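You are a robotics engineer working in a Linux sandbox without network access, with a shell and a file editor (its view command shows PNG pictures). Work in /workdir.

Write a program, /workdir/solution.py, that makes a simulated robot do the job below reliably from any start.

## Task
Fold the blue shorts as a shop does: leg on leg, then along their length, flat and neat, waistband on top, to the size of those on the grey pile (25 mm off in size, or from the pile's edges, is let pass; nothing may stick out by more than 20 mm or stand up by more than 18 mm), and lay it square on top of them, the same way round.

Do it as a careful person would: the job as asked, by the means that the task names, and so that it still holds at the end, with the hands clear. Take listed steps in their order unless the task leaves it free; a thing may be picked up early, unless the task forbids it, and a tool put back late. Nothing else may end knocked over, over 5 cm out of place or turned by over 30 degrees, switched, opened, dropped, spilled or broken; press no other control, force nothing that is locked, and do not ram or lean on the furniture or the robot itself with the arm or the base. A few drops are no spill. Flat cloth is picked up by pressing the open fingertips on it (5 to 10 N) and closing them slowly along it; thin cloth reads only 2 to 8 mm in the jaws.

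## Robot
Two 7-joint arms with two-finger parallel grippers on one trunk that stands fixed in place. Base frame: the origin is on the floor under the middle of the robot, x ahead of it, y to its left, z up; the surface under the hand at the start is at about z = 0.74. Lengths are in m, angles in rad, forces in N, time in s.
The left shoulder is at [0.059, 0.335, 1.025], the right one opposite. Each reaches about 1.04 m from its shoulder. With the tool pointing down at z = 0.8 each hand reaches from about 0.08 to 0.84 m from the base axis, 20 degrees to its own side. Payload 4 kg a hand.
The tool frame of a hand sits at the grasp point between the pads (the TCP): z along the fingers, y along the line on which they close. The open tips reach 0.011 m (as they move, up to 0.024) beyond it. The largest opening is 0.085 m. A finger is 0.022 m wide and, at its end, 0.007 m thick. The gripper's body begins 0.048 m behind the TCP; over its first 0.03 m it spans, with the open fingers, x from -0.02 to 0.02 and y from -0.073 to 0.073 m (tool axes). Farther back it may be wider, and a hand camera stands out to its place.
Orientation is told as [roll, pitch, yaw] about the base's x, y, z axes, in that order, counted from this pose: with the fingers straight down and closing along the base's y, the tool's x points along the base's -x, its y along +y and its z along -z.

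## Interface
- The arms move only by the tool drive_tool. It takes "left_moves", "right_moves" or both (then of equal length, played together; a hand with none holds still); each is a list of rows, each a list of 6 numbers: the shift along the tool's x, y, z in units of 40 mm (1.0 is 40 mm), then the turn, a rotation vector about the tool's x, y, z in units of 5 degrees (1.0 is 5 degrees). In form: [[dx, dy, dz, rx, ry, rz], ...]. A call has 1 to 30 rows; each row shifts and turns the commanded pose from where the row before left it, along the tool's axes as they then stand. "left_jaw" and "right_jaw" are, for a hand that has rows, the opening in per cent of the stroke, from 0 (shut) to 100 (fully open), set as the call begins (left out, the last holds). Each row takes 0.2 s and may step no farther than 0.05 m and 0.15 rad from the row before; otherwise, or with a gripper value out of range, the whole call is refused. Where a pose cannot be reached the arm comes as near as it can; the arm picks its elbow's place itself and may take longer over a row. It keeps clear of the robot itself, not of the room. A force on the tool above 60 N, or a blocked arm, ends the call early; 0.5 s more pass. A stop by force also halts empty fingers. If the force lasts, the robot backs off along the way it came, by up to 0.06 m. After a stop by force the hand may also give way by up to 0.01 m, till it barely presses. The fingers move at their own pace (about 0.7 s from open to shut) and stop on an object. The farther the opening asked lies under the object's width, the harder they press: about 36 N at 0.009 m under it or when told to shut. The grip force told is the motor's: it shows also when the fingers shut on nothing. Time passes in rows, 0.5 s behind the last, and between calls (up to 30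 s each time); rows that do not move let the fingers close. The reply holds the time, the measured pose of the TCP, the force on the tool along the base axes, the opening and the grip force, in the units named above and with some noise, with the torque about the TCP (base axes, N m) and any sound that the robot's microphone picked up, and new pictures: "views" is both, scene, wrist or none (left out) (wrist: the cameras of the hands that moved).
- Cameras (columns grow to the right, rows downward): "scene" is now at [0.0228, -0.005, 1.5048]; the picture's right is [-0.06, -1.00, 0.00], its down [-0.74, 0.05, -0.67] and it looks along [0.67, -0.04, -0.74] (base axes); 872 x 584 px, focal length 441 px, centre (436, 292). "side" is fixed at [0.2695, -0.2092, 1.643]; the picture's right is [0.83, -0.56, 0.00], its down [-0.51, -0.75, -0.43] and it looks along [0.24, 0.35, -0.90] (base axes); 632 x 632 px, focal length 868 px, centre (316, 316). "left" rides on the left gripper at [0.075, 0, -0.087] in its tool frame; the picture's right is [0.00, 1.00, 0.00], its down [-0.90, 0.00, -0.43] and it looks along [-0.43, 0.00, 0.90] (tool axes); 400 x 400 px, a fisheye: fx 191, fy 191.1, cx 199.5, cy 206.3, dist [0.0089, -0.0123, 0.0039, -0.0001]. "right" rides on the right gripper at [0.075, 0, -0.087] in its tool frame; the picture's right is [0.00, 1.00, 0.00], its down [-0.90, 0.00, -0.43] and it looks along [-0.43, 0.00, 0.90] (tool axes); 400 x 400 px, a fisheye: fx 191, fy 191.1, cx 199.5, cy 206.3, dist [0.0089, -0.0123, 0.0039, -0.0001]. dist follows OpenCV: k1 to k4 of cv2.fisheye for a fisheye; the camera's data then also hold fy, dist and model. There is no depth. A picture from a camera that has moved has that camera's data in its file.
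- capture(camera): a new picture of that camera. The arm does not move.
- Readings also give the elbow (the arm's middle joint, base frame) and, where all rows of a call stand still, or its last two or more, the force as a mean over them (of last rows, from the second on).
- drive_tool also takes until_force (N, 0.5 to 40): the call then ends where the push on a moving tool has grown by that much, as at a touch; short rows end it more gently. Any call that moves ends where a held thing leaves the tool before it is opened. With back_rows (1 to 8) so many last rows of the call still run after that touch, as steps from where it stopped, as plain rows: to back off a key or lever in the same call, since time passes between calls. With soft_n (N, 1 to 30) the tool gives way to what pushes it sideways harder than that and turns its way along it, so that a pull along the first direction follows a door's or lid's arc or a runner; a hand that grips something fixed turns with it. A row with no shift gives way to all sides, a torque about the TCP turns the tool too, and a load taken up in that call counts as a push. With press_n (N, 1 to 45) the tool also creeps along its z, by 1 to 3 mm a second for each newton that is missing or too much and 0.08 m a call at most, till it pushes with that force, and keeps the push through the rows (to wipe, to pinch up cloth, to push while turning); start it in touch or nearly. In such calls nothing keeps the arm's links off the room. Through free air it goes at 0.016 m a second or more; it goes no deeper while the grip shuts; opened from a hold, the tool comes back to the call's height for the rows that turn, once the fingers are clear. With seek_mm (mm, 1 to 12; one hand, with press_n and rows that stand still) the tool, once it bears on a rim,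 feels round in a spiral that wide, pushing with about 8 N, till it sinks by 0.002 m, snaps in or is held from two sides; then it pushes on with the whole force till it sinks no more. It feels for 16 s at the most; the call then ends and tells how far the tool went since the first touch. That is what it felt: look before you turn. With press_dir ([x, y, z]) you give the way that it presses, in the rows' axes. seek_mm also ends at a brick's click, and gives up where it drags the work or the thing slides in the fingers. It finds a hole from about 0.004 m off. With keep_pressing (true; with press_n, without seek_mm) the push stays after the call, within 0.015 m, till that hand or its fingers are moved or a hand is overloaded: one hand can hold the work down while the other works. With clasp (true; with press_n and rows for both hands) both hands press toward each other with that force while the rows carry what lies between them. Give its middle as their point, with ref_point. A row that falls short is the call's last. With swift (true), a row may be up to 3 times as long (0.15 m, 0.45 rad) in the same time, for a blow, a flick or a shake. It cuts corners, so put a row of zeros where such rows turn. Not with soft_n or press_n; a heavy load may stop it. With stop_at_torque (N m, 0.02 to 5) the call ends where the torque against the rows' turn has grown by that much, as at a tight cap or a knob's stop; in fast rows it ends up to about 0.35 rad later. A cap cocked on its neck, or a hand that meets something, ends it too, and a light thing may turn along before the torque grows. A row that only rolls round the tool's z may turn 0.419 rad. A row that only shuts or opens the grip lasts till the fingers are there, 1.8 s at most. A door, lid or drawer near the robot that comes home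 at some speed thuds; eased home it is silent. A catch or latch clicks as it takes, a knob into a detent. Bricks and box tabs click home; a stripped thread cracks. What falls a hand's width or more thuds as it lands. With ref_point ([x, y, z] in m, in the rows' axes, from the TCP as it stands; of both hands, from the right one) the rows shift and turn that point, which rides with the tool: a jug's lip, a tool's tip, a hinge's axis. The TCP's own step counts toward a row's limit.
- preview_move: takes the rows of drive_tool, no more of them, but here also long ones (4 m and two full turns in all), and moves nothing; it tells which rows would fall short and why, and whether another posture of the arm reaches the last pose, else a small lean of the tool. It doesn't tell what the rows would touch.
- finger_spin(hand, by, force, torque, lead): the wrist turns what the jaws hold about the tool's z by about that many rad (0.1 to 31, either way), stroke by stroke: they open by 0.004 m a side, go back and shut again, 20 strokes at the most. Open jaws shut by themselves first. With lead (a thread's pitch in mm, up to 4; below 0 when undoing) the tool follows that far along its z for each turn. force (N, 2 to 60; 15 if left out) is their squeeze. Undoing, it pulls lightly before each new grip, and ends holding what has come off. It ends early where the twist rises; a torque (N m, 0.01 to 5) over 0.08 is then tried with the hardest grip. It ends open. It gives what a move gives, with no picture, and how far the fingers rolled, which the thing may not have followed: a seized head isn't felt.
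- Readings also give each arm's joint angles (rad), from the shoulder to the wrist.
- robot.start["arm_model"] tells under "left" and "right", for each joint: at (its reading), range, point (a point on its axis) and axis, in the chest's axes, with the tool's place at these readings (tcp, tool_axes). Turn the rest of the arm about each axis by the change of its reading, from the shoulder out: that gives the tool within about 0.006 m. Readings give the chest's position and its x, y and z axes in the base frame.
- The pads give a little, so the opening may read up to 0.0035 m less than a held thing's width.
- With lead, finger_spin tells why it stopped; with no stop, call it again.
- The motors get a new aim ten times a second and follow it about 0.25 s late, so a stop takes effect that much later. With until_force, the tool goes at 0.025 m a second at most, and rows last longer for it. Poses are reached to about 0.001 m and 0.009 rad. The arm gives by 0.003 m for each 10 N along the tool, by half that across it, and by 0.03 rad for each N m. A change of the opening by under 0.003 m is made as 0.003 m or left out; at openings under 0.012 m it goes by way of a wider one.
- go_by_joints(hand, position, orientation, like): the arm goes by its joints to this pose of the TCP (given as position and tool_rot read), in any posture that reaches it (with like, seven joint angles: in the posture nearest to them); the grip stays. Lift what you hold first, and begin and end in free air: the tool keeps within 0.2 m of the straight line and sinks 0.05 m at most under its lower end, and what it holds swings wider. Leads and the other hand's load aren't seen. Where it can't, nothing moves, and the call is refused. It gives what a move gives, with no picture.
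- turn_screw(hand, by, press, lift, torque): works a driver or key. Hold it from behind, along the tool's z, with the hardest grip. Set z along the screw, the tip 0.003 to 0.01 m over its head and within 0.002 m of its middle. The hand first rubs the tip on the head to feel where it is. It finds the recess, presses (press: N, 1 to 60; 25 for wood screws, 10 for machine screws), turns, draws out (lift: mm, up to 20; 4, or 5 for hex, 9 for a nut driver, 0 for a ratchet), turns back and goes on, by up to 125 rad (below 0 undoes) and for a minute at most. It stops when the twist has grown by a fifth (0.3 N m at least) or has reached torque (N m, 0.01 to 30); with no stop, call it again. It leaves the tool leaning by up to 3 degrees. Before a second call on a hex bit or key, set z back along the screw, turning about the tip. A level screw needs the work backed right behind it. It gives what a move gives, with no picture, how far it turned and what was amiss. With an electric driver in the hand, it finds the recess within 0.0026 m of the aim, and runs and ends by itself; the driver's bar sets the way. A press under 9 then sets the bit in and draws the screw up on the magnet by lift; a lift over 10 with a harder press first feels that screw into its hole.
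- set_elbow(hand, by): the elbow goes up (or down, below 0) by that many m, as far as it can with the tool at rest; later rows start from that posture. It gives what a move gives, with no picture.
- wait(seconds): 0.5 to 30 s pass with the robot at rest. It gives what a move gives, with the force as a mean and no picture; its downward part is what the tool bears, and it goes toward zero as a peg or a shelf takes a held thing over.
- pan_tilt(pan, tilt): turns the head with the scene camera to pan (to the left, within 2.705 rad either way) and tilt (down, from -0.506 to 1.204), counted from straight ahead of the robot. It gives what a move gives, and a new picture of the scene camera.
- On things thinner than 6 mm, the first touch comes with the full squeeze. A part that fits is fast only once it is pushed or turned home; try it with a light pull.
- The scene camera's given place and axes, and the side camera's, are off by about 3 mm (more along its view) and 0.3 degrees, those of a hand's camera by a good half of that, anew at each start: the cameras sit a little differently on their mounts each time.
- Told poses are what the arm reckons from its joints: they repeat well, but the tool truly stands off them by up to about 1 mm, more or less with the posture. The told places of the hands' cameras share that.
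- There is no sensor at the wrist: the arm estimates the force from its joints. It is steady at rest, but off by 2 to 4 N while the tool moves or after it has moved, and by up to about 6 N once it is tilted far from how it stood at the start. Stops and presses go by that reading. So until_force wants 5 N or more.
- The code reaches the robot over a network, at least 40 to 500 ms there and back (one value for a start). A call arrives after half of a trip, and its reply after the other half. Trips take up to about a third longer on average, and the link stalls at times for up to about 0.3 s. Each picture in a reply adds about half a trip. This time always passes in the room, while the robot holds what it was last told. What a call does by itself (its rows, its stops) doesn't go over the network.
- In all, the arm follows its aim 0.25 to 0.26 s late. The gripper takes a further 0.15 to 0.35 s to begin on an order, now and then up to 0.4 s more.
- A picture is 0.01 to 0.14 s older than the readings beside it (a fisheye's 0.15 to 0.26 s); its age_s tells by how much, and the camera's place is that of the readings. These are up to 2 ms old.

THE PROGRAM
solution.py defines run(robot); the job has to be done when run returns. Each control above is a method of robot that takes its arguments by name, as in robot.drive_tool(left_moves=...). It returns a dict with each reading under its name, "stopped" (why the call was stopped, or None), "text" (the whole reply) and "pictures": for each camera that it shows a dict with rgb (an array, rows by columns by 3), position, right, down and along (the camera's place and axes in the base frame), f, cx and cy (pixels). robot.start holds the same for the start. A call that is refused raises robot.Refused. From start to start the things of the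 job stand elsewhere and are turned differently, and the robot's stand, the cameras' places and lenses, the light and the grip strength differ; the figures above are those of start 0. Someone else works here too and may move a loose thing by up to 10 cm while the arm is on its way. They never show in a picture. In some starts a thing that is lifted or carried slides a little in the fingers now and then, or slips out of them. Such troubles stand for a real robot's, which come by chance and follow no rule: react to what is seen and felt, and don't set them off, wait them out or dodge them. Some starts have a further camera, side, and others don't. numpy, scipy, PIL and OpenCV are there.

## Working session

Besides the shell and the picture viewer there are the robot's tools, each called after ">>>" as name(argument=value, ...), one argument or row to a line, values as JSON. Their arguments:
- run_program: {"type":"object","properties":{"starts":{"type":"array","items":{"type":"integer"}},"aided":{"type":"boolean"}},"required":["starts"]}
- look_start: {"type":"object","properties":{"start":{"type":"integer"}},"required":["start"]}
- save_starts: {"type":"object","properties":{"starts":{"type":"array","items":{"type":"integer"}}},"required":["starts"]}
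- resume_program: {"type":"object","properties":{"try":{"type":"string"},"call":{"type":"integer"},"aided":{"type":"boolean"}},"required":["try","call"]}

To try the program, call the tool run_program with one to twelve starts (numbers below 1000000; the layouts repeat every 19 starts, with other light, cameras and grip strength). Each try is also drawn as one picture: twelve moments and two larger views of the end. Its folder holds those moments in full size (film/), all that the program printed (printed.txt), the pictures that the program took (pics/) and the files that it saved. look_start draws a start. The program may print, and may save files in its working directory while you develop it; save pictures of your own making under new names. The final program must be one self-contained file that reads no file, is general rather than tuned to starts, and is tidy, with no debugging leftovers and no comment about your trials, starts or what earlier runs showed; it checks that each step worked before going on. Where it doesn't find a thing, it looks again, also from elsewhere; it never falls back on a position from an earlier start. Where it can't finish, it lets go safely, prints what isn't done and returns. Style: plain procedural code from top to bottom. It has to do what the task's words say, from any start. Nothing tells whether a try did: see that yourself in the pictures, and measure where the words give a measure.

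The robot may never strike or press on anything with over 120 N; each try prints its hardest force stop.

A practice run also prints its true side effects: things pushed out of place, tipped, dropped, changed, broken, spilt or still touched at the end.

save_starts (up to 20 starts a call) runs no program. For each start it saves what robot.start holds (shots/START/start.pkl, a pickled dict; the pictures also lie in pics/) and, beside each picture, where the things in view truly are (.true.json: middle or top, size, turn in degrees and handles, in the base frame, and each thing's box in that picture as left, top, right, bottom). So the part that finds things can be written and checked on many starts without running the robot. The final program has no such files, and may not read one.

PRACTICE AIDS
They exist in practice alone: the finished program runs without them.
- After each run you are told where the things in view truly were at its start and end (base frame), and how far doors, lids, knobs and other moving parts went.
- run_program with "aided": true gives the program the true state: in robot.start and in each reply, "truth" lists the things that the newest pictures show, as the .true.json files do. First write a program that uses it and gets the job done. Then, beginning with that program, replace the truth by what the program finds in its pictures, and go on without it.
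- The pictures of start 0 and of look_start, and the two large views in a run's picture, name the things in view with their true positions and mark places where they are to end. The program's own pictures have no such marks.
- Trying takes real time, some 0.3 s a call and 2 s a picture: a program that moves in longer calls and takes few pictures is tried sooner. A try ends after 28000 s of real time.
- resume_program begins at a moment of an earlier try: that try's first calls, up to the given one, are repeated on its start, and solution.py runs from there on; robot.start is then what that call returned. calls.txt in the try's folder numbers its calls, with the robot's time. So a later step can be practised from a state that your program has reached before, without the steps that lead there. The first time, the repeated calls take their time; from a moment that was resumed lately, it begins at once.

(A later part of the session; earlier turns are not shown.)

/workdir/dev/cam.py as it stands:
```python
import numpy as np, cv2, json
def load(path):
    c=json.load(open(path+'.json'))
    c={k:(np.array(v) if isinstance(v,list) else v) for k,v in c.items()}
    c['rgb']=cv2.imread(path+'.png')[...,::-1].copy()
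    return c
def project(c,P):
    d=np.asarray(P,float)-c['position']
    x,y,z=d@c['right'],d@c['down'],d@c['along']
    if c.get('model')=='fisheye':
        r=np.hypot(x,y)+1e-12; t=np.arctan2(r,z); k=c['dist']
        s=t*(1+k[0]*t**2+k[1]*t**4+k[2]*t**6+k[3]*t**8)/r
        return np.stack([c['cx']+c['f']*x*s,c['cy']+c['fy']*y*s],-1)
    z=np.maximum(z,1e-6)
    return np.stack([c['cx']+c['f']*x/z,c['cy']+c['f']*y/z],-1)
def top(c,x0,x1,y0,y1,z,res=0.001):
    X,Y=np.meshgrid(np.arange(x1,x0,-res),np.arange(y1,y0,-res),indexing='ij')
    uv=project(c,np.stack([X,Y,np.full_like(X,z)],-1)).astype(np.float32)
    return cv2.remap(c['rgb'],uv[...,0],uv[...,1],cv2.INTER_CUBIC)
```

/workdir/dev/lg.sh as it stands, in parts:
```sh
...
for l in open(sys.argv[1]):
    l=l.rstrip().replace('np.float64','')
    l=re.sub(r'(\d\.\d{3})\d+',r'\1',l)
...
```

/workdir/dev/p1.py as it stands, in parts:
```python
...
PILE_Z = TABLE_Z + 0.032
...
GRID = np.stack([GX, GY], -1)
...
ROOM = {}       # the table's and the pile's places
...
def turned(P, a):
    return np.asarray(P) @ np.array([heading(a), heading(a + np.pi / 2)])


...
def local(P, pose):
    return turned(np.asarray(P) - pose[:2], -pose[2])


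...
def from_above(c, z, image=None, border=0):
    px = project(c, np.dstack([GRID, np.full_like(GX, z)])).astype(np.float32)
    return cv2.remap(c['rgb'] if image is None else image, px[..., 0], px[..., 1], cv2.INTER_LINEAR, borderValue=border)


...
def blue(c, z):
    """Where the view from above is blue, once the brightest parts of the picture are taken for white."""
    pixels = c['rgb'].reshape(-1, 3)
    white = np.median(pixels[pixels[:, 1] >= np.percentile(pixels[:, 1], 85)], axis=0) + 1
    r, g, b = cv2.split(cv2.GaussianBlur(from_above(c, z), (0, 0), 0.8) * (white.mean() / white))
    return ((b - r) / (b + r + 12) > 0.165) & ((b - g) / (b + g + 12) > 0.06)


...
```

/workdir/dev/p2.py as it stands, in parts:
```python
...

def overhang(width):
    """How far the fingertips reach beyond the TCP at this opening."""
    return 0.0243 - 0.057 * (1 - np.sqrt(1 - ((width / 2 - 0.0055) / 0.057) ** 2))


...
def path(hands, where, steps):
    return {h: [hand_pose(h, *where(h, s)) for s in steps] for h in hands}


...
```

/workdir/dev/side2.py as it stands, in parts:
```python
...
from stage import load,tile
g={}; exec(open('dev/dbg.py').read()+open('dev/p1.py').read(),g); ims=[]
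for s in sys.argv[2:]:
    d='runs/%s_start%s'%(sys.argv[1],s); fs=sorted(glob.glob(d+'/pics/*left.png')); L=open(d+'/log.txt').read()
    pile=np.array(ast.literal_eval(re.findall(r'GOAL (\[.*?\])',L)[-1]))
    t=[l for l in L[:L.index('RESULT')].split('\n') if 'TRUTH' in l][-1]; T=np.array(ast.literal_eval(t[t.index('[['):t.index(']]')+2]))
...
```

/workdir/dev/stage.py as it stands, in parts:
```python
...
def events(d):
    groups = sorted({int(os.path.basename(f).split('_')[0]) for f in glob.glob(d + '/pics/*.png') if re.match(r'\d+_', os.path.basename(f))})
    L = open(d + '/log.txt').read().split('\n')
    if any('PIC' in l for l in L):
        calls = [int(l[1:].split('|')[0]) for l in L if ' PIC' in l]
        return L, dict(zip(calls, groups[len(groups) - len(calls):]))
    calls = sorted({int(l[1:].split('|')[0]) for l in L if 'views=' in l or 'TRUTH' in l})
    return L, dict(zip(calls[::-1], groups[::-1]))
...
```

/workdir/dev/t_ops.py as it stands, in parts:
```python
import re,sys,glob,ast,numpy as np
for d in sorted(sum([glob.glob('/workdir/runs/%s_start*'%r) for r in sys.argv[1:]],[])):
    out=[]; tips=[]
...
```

View /workdir/dev/v.png

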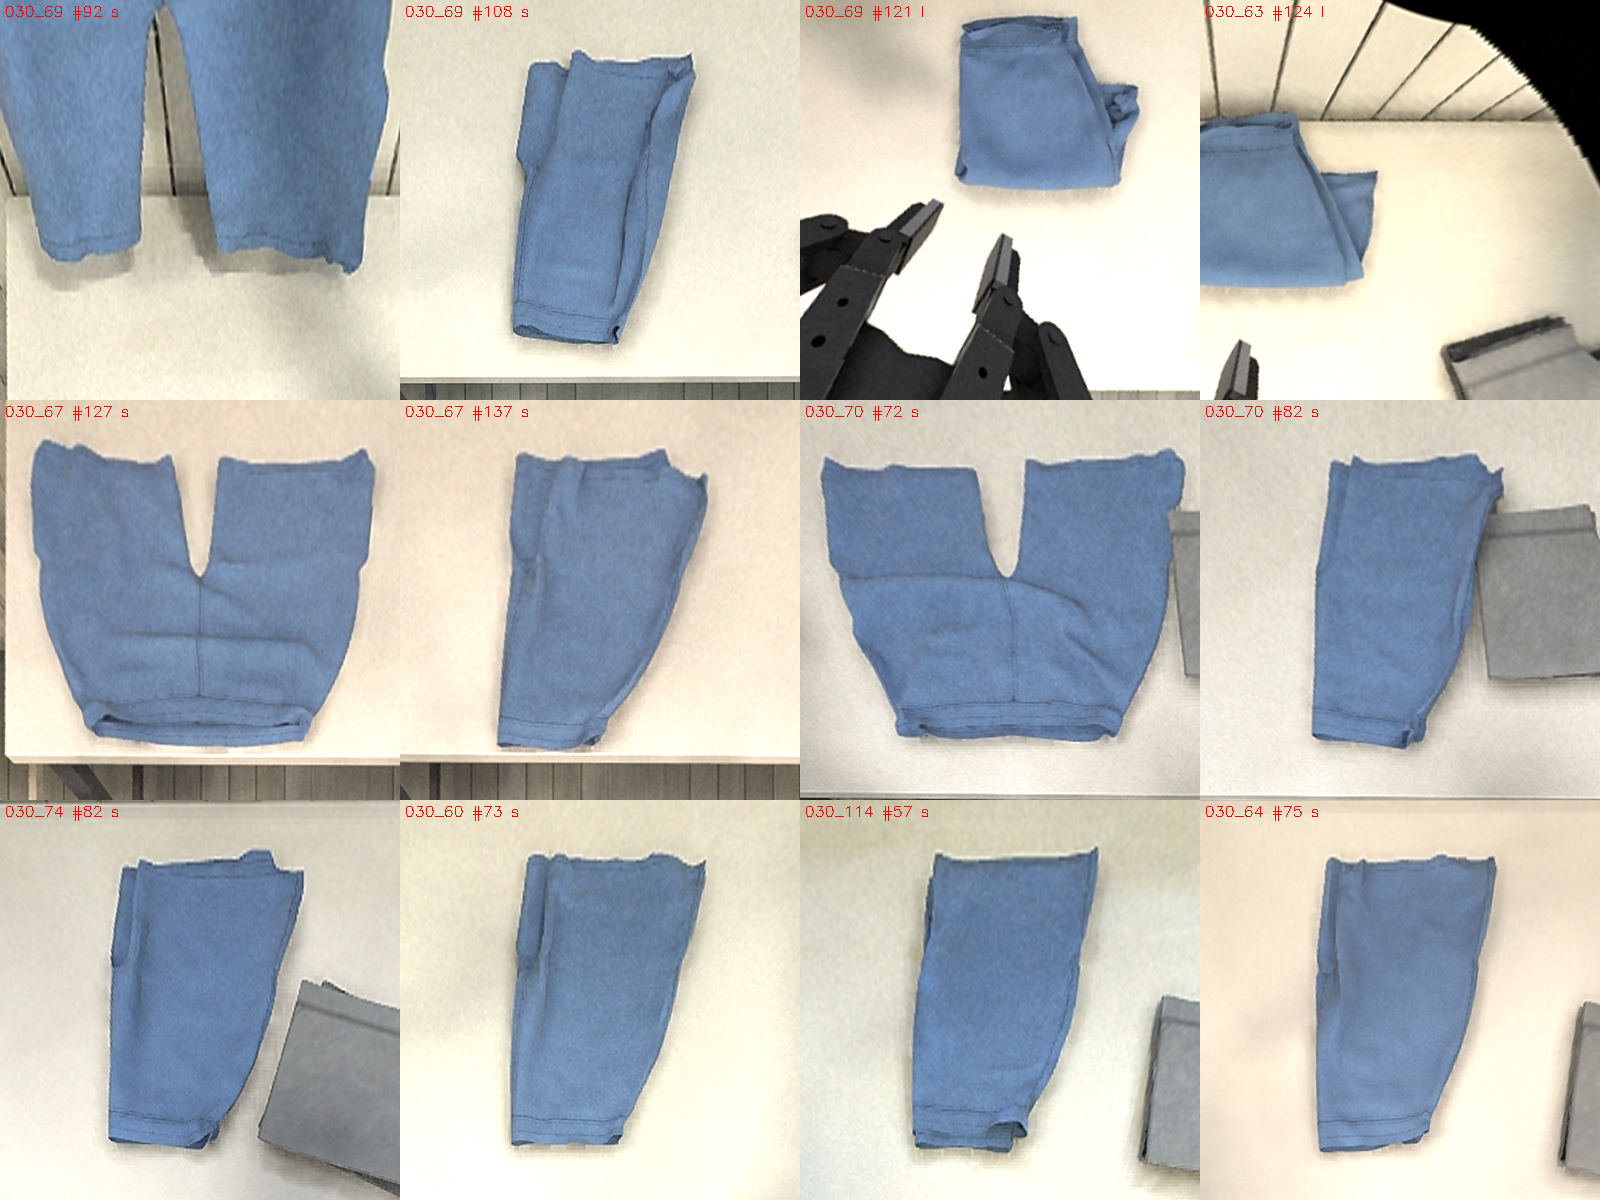

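```bash
cd /workdir; ls runs/030_start63/film; python3 - <<'E'
import cv2,glob
im=cv2.imread('runs/030_start63/film.png'); print(im.shape)
E
```

```text
00_0s.png
01_18s.png
02_40s.png
03_61s.png
04_91s.png
05_110s.png
06_146s.png
07_171s.png
08_201s.png
09_227s.png
10_286s.png
11_322s.png
(1000, 1280, 3)
```

View /workdir/runs/030_start63/film.png

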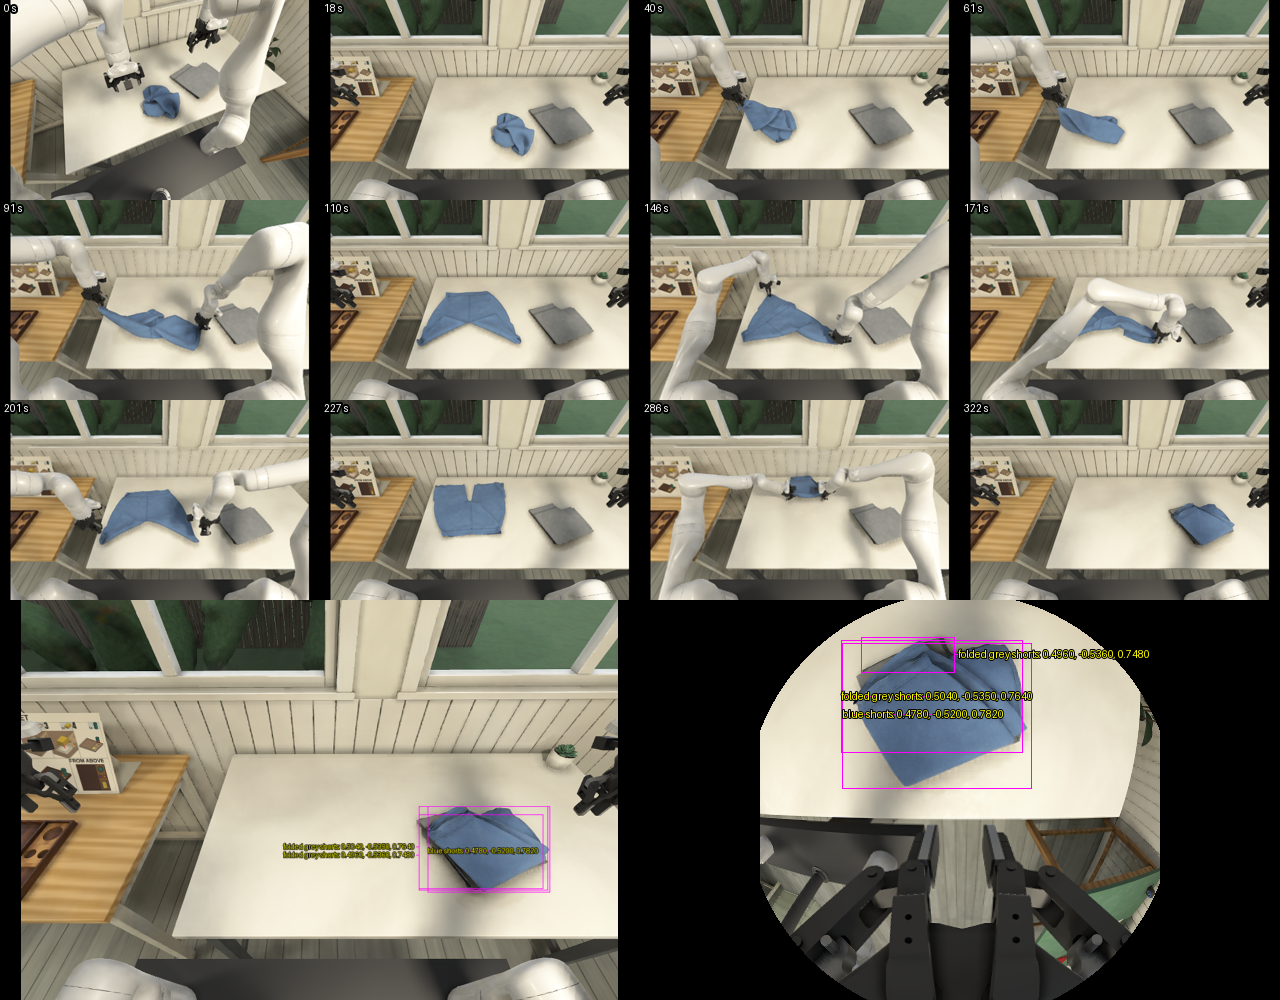

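```bash
cd /workdir; cat > dev/t_rel.py <<'E'
import re,sys,glob,ast,numpy as np
g={}; exec(''.join(open('/workdir/dev/'+p).read() for p in ('dbg.py','p1.py','p2.py')),g)
for d in sorted(sum([glob.glob('/workdir/runs/%s_start*'%r) for r in sys.argv[1:]],[])):
    L=open(d+'/log.txt').read().replace('np.float64','').split('\n')
    for i,l in enumerate(L):
        if 'GOAL' in l: pile=np.array(ast.literal_eval(re.search(r'GOAL (\[.*?\])',l).group(1)))
        if 'FOLDED' in l: size=l.split()[-2:]
        if re.search(r'drive 1 left_ja=35 right_j=35 ',l) or re.search(r'drive 1 right_j=35 left_ja=35 ',l):
            Q=[np.array(ast.literal_eval(x)) for x in re.findall(r"\('.', (\[.*?\])",l)]; o=[]
            for q in Q:
                R=g['frame'](q); a=R[:,1]*np.sign(R[:2,1]@g['heading'](pile[2])); t=q[:3]+g['overhang'](.03)*R[:,2]
                o.append('roll %.2f inner z %.0f outer z %.0f'%(np.arcsin(a[2]),(t[2]+.015*a[2]-.011*abs(R[2,0])-.772)*1e3,(t[2]-.015*a[2]-.011*abs(R[2,0])-.772)*1e3))
        if 'RESULT' in l: print(d[14:].replace('start',''),*o,*size,l.split('RESULT')[1][:90])
E
python3 dev/t_rel.py 024 027 030
```

```text
Traceback (most recent call last):
  File "/workdir/dev/t_rel.py", line 6, in <module>
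    if 'GOAL' in l: pile=np.array(ast.literal_eval(re.search(r'GOAL (\[.*?\])',l).group(1)))
                                                   ^^^^^^^^^^^^^^^^^^^^^^^^^^^^^^^^^^^^
AttributeError: 'NoneType' object has no attribute 'group'
```

```bash
cd /workdir; sed -i "s/if 'GOAL' in l:/if 'GOAL [' in l:/" dev/t_rel.py; python3 dev/t_rel.py 027 030
```

```text
027_39 roll 0.70 inner z 29 outer z 10 roll 0.75 inner z 30 outer z 10 [0.267, 0.303]  [0.004, 0.001] -0.003 0.901 0.068 [[0.004, 0.008], [-0.002, -0.004]]
027_43 roll 0.90 inner z 33 outer z 9 roll 0.80 inner z 31 outer z 10 [0.276, 0.294]  [-0.006, -0.006] -0.023 0.828 0.067 [[-0.006, -0.003], [-0.009, -0.01]]
027_49 roll 0.90 inner z 33 outer z 9 roll 0.85 inner z 32 outer z 9 [0.277, 0.315]  [0.003, 0.003] 0.021 0.866 0.069 [[0.005, 0.009], [0.001, 0.002]]
027_52 roll 0.90 inner z 33 outer z 9 roll 0.80 inner z 31 outer z 10 [0.283, 0.301]  [0.005, -0.005] 0.025 0.876 0.07 [[0.002, 0.008], [0.005, -0.01]]
027_53 roll 0.70 inner z 29 outer z 10 roll 0.75 inner z 30 outer z 10 [0.263, 0.305]  [0.006, -0.01] -0.001 0.912 0.07 [[0.006, -0.009], [0.001, -0.013]]
030_114 roll 0.80 inner z 31 outer z 9 roll 0.50 inner z 25 outer z 11 [0.269, 0.301]  [-0.001, -0.006] 0.016 0.947 0.072 [[-0.001, -0.009], [-0.002, -0.007]]
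030_60 roll 0.80 inner z 31 outer z 9 roll 0.75 inner z 30 outer z 10 [0.273, 0.311]  [0.005, -0.002] 0.023 0.917 0.072 [[0.007, -0.006], [-0.002, -0.002]]
030_63 roll 0.30 inner z 20 outer z 11 roll 0.65 inner z 28 outer z 10 [0.28, 0.312]  [-0.007, 0.005] 0.126 0.834 0.071 [[-0.011, 0.001], [-0.015, 0.01]]
030_64 roll 0.60 inner z 27 outer z 10 roll 0.65 inner z 28 outer z 10 [0.27, 0.297]  [0.001, -0.004] 0.026 0.912 0.07 [[0.0, 0.0], [-0.005, -0.007]]
030_66 roll 0.80 inner z 31 outer z 9 roll 0.55 inner z 27 outer z 11 [0.274, 0.309]  [0.005, 0.004] 0.045 0.918 0.071 [[0.004, 0.007], [0.009, 0.008]]
030_67 roll 0.90 inner z 33 outer z 9 roll 0.85 inner z 32 outer z 9 [0.284, 0.315]  [0.008, 0.001] -0.017 0.908 0.074 [[0.009, 0.0], [0.008, 0.011]]
030_69 roll 0.90 inner z 33 outer z 9 roll 0.85 inner z 32 outer z 9 [0.278, 0.289]  [-0.006, -0.009] -0.013 0.802 0.068 [[-0.006, 0.006], [-0.007, -0.012]]
030_70 roll 0.90 inner z 33 outer z 9 roll 0.75 inner z 30 outer z 10 [0.275, 0.31]  [-0.003, -0.007] -0.032 0.876 0.071 [[-0.001, -0.011], [-0.001, -0.005]]
030_71 roll 0.90 inner z 33 outer z 9 roll 0.80 inner z 31 outer z 10 [0.284, 0.314]  [0.002, -0.006] -0.02 0.856 0.069 [[-0.001, -0.001], [0.004, -0.009]]
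030_73 roll 0.90 inner z 33 outer z 9 roll 0.85 inner z 32 outer z 9 [0.264, 0.306]  [0.015, 0.004] 0.024 0.909 0.07 [[0.018, 0.005], [0.009, 0.004]]
030_74 roll 0.55 inner z 26 outer z 10 roll 0.25 inner z 19 outer z 12 [0.284, 0.306]  [-0.006, -0.003] 0.012 0.91 0.071 [[-0.006, 0.002], [-0.009, -0.007]]
030_75 roll 0.90 inner z 33 outer z 9 roll 0.90 inner z 33 outer z 10 [0.28, 0.313]  [0.004, 0.004] 0.025 0.89 0.07 [[0.006, 0.003], [0.001, 0.005]]
```

```bash
cd /workdir; cat shots/0/pics/*scene.true.json | python3 -m json.tool --compact | cut -c1-1500; cat runs/030_start69/printed.txt; sed -n 1,60p dev/fake.py
```

```text
{"time_s":0.0,"things":[{"name":"blue shorts","centre":[0.492,-0.053,0.769],"corners":[[0.444,0.074,0.741],[0.361,-0.104,0.741],[0.516,-0.177,0.752],[0.615,0.041,0.742]],"top_z":0.829,"own_corners":[[0.429,0.019,0.748],[0.402,-0.095,0.741],[0.562,-0.084,0.742],[0.478,0.045,0.745]],"lies_open":0.2,"neck":[0.581,0.02,0.742],"box":[377,313,504,434]},{"name":"folded grey shorts","centre":[0.49,-0.463,0.764],"size":[0.317,0.278,0.016],"yaw":-97.0,"tilt":0,"foot_top_z":[0.756,0.772],"box":[558,302,733,426]},{"name":"folded grey shorts","centre":[0.483,-0.467,0.748],"size":[0.317,0.278,0.016],"yaw":-100.0,"tilt":0,"foot_top_z":[0.737,0.758],"box":[568,311,728,429]}]}
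The shorts lie folded on the pile.
"""Kinematic stand-in for the robot, to catch Python errors and unreachable poses offline."""
import sys, os, pickle, importlib.util, json
import numpy as np, cv2
from scipy.spatial.transform import Rotation as Rot
def loadsol():
    spec = importlib.util.spec_from_file_location('solution', '/workdir/solution.py'); m = importlib.util.module_from_spec(spec); spec.loader.exec_module(m); return m
class Fake:
    class Refused(Exception): pass
    def __init__(s, start, pile):
        s.start = pickle.load(open('/workdir/shots/%d/start.pkl' % start, 'rb'))
        s.p = {h: np.array(s.start[h + '_position']) for h in ('left', 'right')}
        s.R = {h: Rot.from_euler('xyz', s.start[h + '_tool_rot']).as_matrix() @ np.diag([-1., 1, -1]) for h in s.p}
        s.w = {h: 0.085 for h in s.p}; s.t = 0; s.pile = pile
    def reply(s):
        r = dict(t=s.t, stopped=None, text='', pictures=dict(s.start['pictures']), truth=[s.pile])
        for h in s.p:
            r[h + '_position'] = s.p[h].tolist(); r[h + '_tool_rot'] = Rot.from_matrix(s.R[h] @ np.diag([-1., 1, -1])).as_euler('xyz').tolist()
            r[h + '_force'] = [0, 0, 0]; r[h + '_gripper_width'] = s.w[h]; r[h + '_joint angles'] = [-1.25, 0.62, -1.3, 1.4, 0.6, 1.6, 0.]
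        return r
    def drive_tool(s, swift=False, **kw):
        n = set(); track = {h: [(s.p[h], s.R[h])] for h in s.p}
        for h in s.p:
            rows = kw.get(h + '_moves')
            if rows is None:
                assert h + '_jaw' not in kw; continue
            n.add(len(rows)); assert 1 <= len(rows) <= 30
            for r in rows:
                d, a = np.array(r[:3]) * 0.04, np.radians(5) * np.array(r[3:])
                k = 3 if swift else 1
                assert np.linalg.norm(d) <= 0.05 * k and np.linalg.norm(a) <= 0.15 * k, (d, a, swift)
                s.p[h] = s.p[h] + s.R[h] @ d; s.R[h] = s.R[h] @ Rot.from_rotvec(a).as_matrix(); track[h].append((s.p[h], s.R[h]))
            if h + '_jaw' in kw: s.w[h] = max(0.004, kw[h + '_jaw'] * 0.00085)
        assert len(n) == 1
        from clear import clearance
        at = lambda h, i: track[h][min(i, len(track[h]) - 1)]
        c = min(clearance({h: at(h, i)[0] for h in s.p}, {h: at(h, i)[1] for h in s.p}) for i in range(max(n) + 1))
        if c[0] < 0.135: open('log.txt', 'a').write('   CLOSE %.3f %s %s\n' % (c[0], {h[0]: np.round(s.p[h], 2).tolist() for h in s.p}, c[1:]))
        s.t += 0.2 * n.pop() + 0.8
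        return s.reply()
    def go_by_joints(s, hand, position, orientation, like):
        s.p[hand] = np.array(position); s.R[hand] = Rot.from_euler('xyz', orientation).as_matrix() @ np.diag([-1., 1, -1]); s.t += 2
        return s.reply()
    def pan_tilt(s, pan, tilt): s.t += 1; return s.reply()
    def capture(s, camera): s.t += 0.3; return s.reply()
def polymask(m, P):
    im = np.zeros(m.GX.shape, np.uint8)
    cv2.fillPoly(im, [np.round(np.stack([(m.GY[0, 0] - P[:, 1]) / m.RES, (m.GX[0, 0] - P[:, 0]) / m.RES], -1)).astype(np.int32)], 1)
    return im > 0
```

```bash
cd /workdir; cat > dev/t_dark.py <<'E'
import sys,glob,re,ast,numpy as np,cv2
sys.path.insert(0,'/workdir/dev')
from stage import load,tile,events
g={}; exec(open('dev/dbg.py').read()+open('dev/p1.py').read(),g); globals().update({k:v for k,v in g.items() if k[0]!='_'}); ims=[]
for d in sorted(glob.glob('runs/030_*'))+['runs/027_start%d'%s for s in (39,43,49,52,53)]:
    L,ev=events(d); T=open(d+'/log.txt').read().replace('np.float64','')
    ROOM.update({k:float(re.search(r"'%s': \((.*?)\)"%k,T).group(1)) for k in ('turn','near','left')})
    out=[]
    for tag in ('GOAL','RESULT'):
        n=int(re.findall(r'\[(\d+)\|[^\n]*'+tag,T)[-1]); c=load('%s/pics/%03d_right'%(d,ev[n])); pile=np.array(ast.literal_eval(re.findall(r'GOAL (\[.*?\])',T)[-1]))
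        rgb=from_above(c,PILE_Z-.01); grey=np.log(rgb.astype(np.float32).mean(2)+8); U=turned(GRID,-ROOM['turn'])
        seen=(abs(U[...,0]-ROOM['near']-.37)<.36)&(abs(U[...,1]-ROOM['left']+.75)<.73)&(rgb.max(2)>0)&~blue(c,PILE_Z-.01)
        dark=np.median(grey[seen])-grey
        Lc=abs(local(GRID,pile)); box=np.maximum(Lc[...,0]-.136,Lc[...,1]-.155)
        if tag=='GOAL': out.append(np.percentile(dark[box<-.07],[10,50]).round(2))
        else:
            ring=seen&(box>.03)&(box<.06)&(dark<1.3); out.append(np.percentile(dark[ring],[50,90,97,99.5]).round(2))
    print(d[5:],*out)
E
python3 dev/t_dark.py
```

```text
030_start114 [0.45 0.52] [0.03 0.25 0.34 0.43]
030_start60 [0.45 0.57] [0.02 0.24 0.34 0.97]
030_start63 [0.36 0.46] [0.   0.24 0.32 0.37]
030_start64 [0.5  0.62] [0.04 0.31 0.46 0.51]
030_start66 [0.17 0.2 ] [-0.15  0.08  0.21  0.25]
030_start67 [0.43 0.51] [0.   0.25 0.42 0.86]
030_start69 [0.56 0.62] [-0.01  0.3   0.43  0.75]
030_start70 [0.16 0.19] [-0.1   0.03  0.23  0.28]
030_start71 [0.47 0.58] [0.05 0.32 0.41 1.02]
030_start73 [0.44 0.59] [-0.02  0.21  0.37  0.43]
030_start74 [0.24 0.27] [-0.09  0.12  0.18  0.22]
030_start75 [0.42 0.51] [0.06 0.24 0.36 0.39]
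027_start39 [0.45 0.54] [0.08 0.22 0.29 0.59]
027_start43 [0.48 0.59] [0.04 0.29 0.45 0.93]
027_start49 [0.49 0.6 ] [0.03 0.27 0.41 0.7 ]
027_start52 [0.4  0.52] [0.03 0.25 0.35 1.02]
027_start53 [0.36 0.47] [0.1  0.38 0.53 0.83]
```

```bash
cd /workdir; cat /tmp/fake/x_start2/log.txt | grep SETUP | cut -c1-420; cat shots/2/pics/*scene.true.json | cut -c1-900; ls runs/025_start2/pics; python3 - <<'E'
import sys,glob,cv2,numpy as np
sys.path.insert(0,'dev')
from stage import *
fs=sorted(glob.glob('runs/025_start2/pics/*scene.png'))
ims=[cv2.resize(load(f[:-4])['rgb'],(654,438)) for f in fs[:2]]
t=[]
for f in fs[:2]:
    im=np.ascontiguousarray(top(load(f[:-4]),-0.5,1.3,-1.4,0.6,0.74,2.0/654))
    for p in ((0.059,.335),(0.059,-.335),(0,0)):
        q=(int((0.6-p[1])*327),int((1.3-p[0])*327)); cv2.circle(im,q,5,(255,0,0),-1)
        if p[1]: cv2.circle(im,q,int(.97*327),(255,0,0),1)
    t.append(im)
cv2.imwrite('dev/v.png',np.vstack([np.hstack(ims),np.hstack([x[:,:654] for x in t])])[...,::-1])
E
```

```text
[5|  6.3|   0] SETUP {'hangview': {'views': 'scene'}} {'turn': np.float64(-0.7853981633974483), 'near': np.float64(0.475590210904533), 'left': np.float64(0.5467817191757595), 'pile': array([ 0.125     , -0.87      , -0.78539816]), 'edge': np.float64(-0.3707945519839779), 'waist': np.float64(0.49559021090453304), 'middle': np.float64(0.17847216872362642), 'lane': np.float64(0.6555902109045331)}
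{"time_s": 0.0, "things": [{"name": "blue shorts", "centre": [0.489, -0.59, 0.769], "corners": [[0.569, -0.48, 0.741], [0.374, -0.509, 0.741], [0.398, -0.678, 0.752], [0.635, -0.641, 0.742]], "top_z": 0.829, "own_corners": [[0.514, -0.498, 0.748], [0.404, -0.538, 0.741], [0.502, -0.666, 0.742], [0.563, -0.524, 0.745]], "lies_open": 0.2, "neck": [0.599, -0.624, 0.742], "box": [315, 186, 399, 261]}]}
000_left.json
000_left.png
000_right.json
000_right.png
000_scene.json
000_scene.png
000_side.json
000_side.png
```

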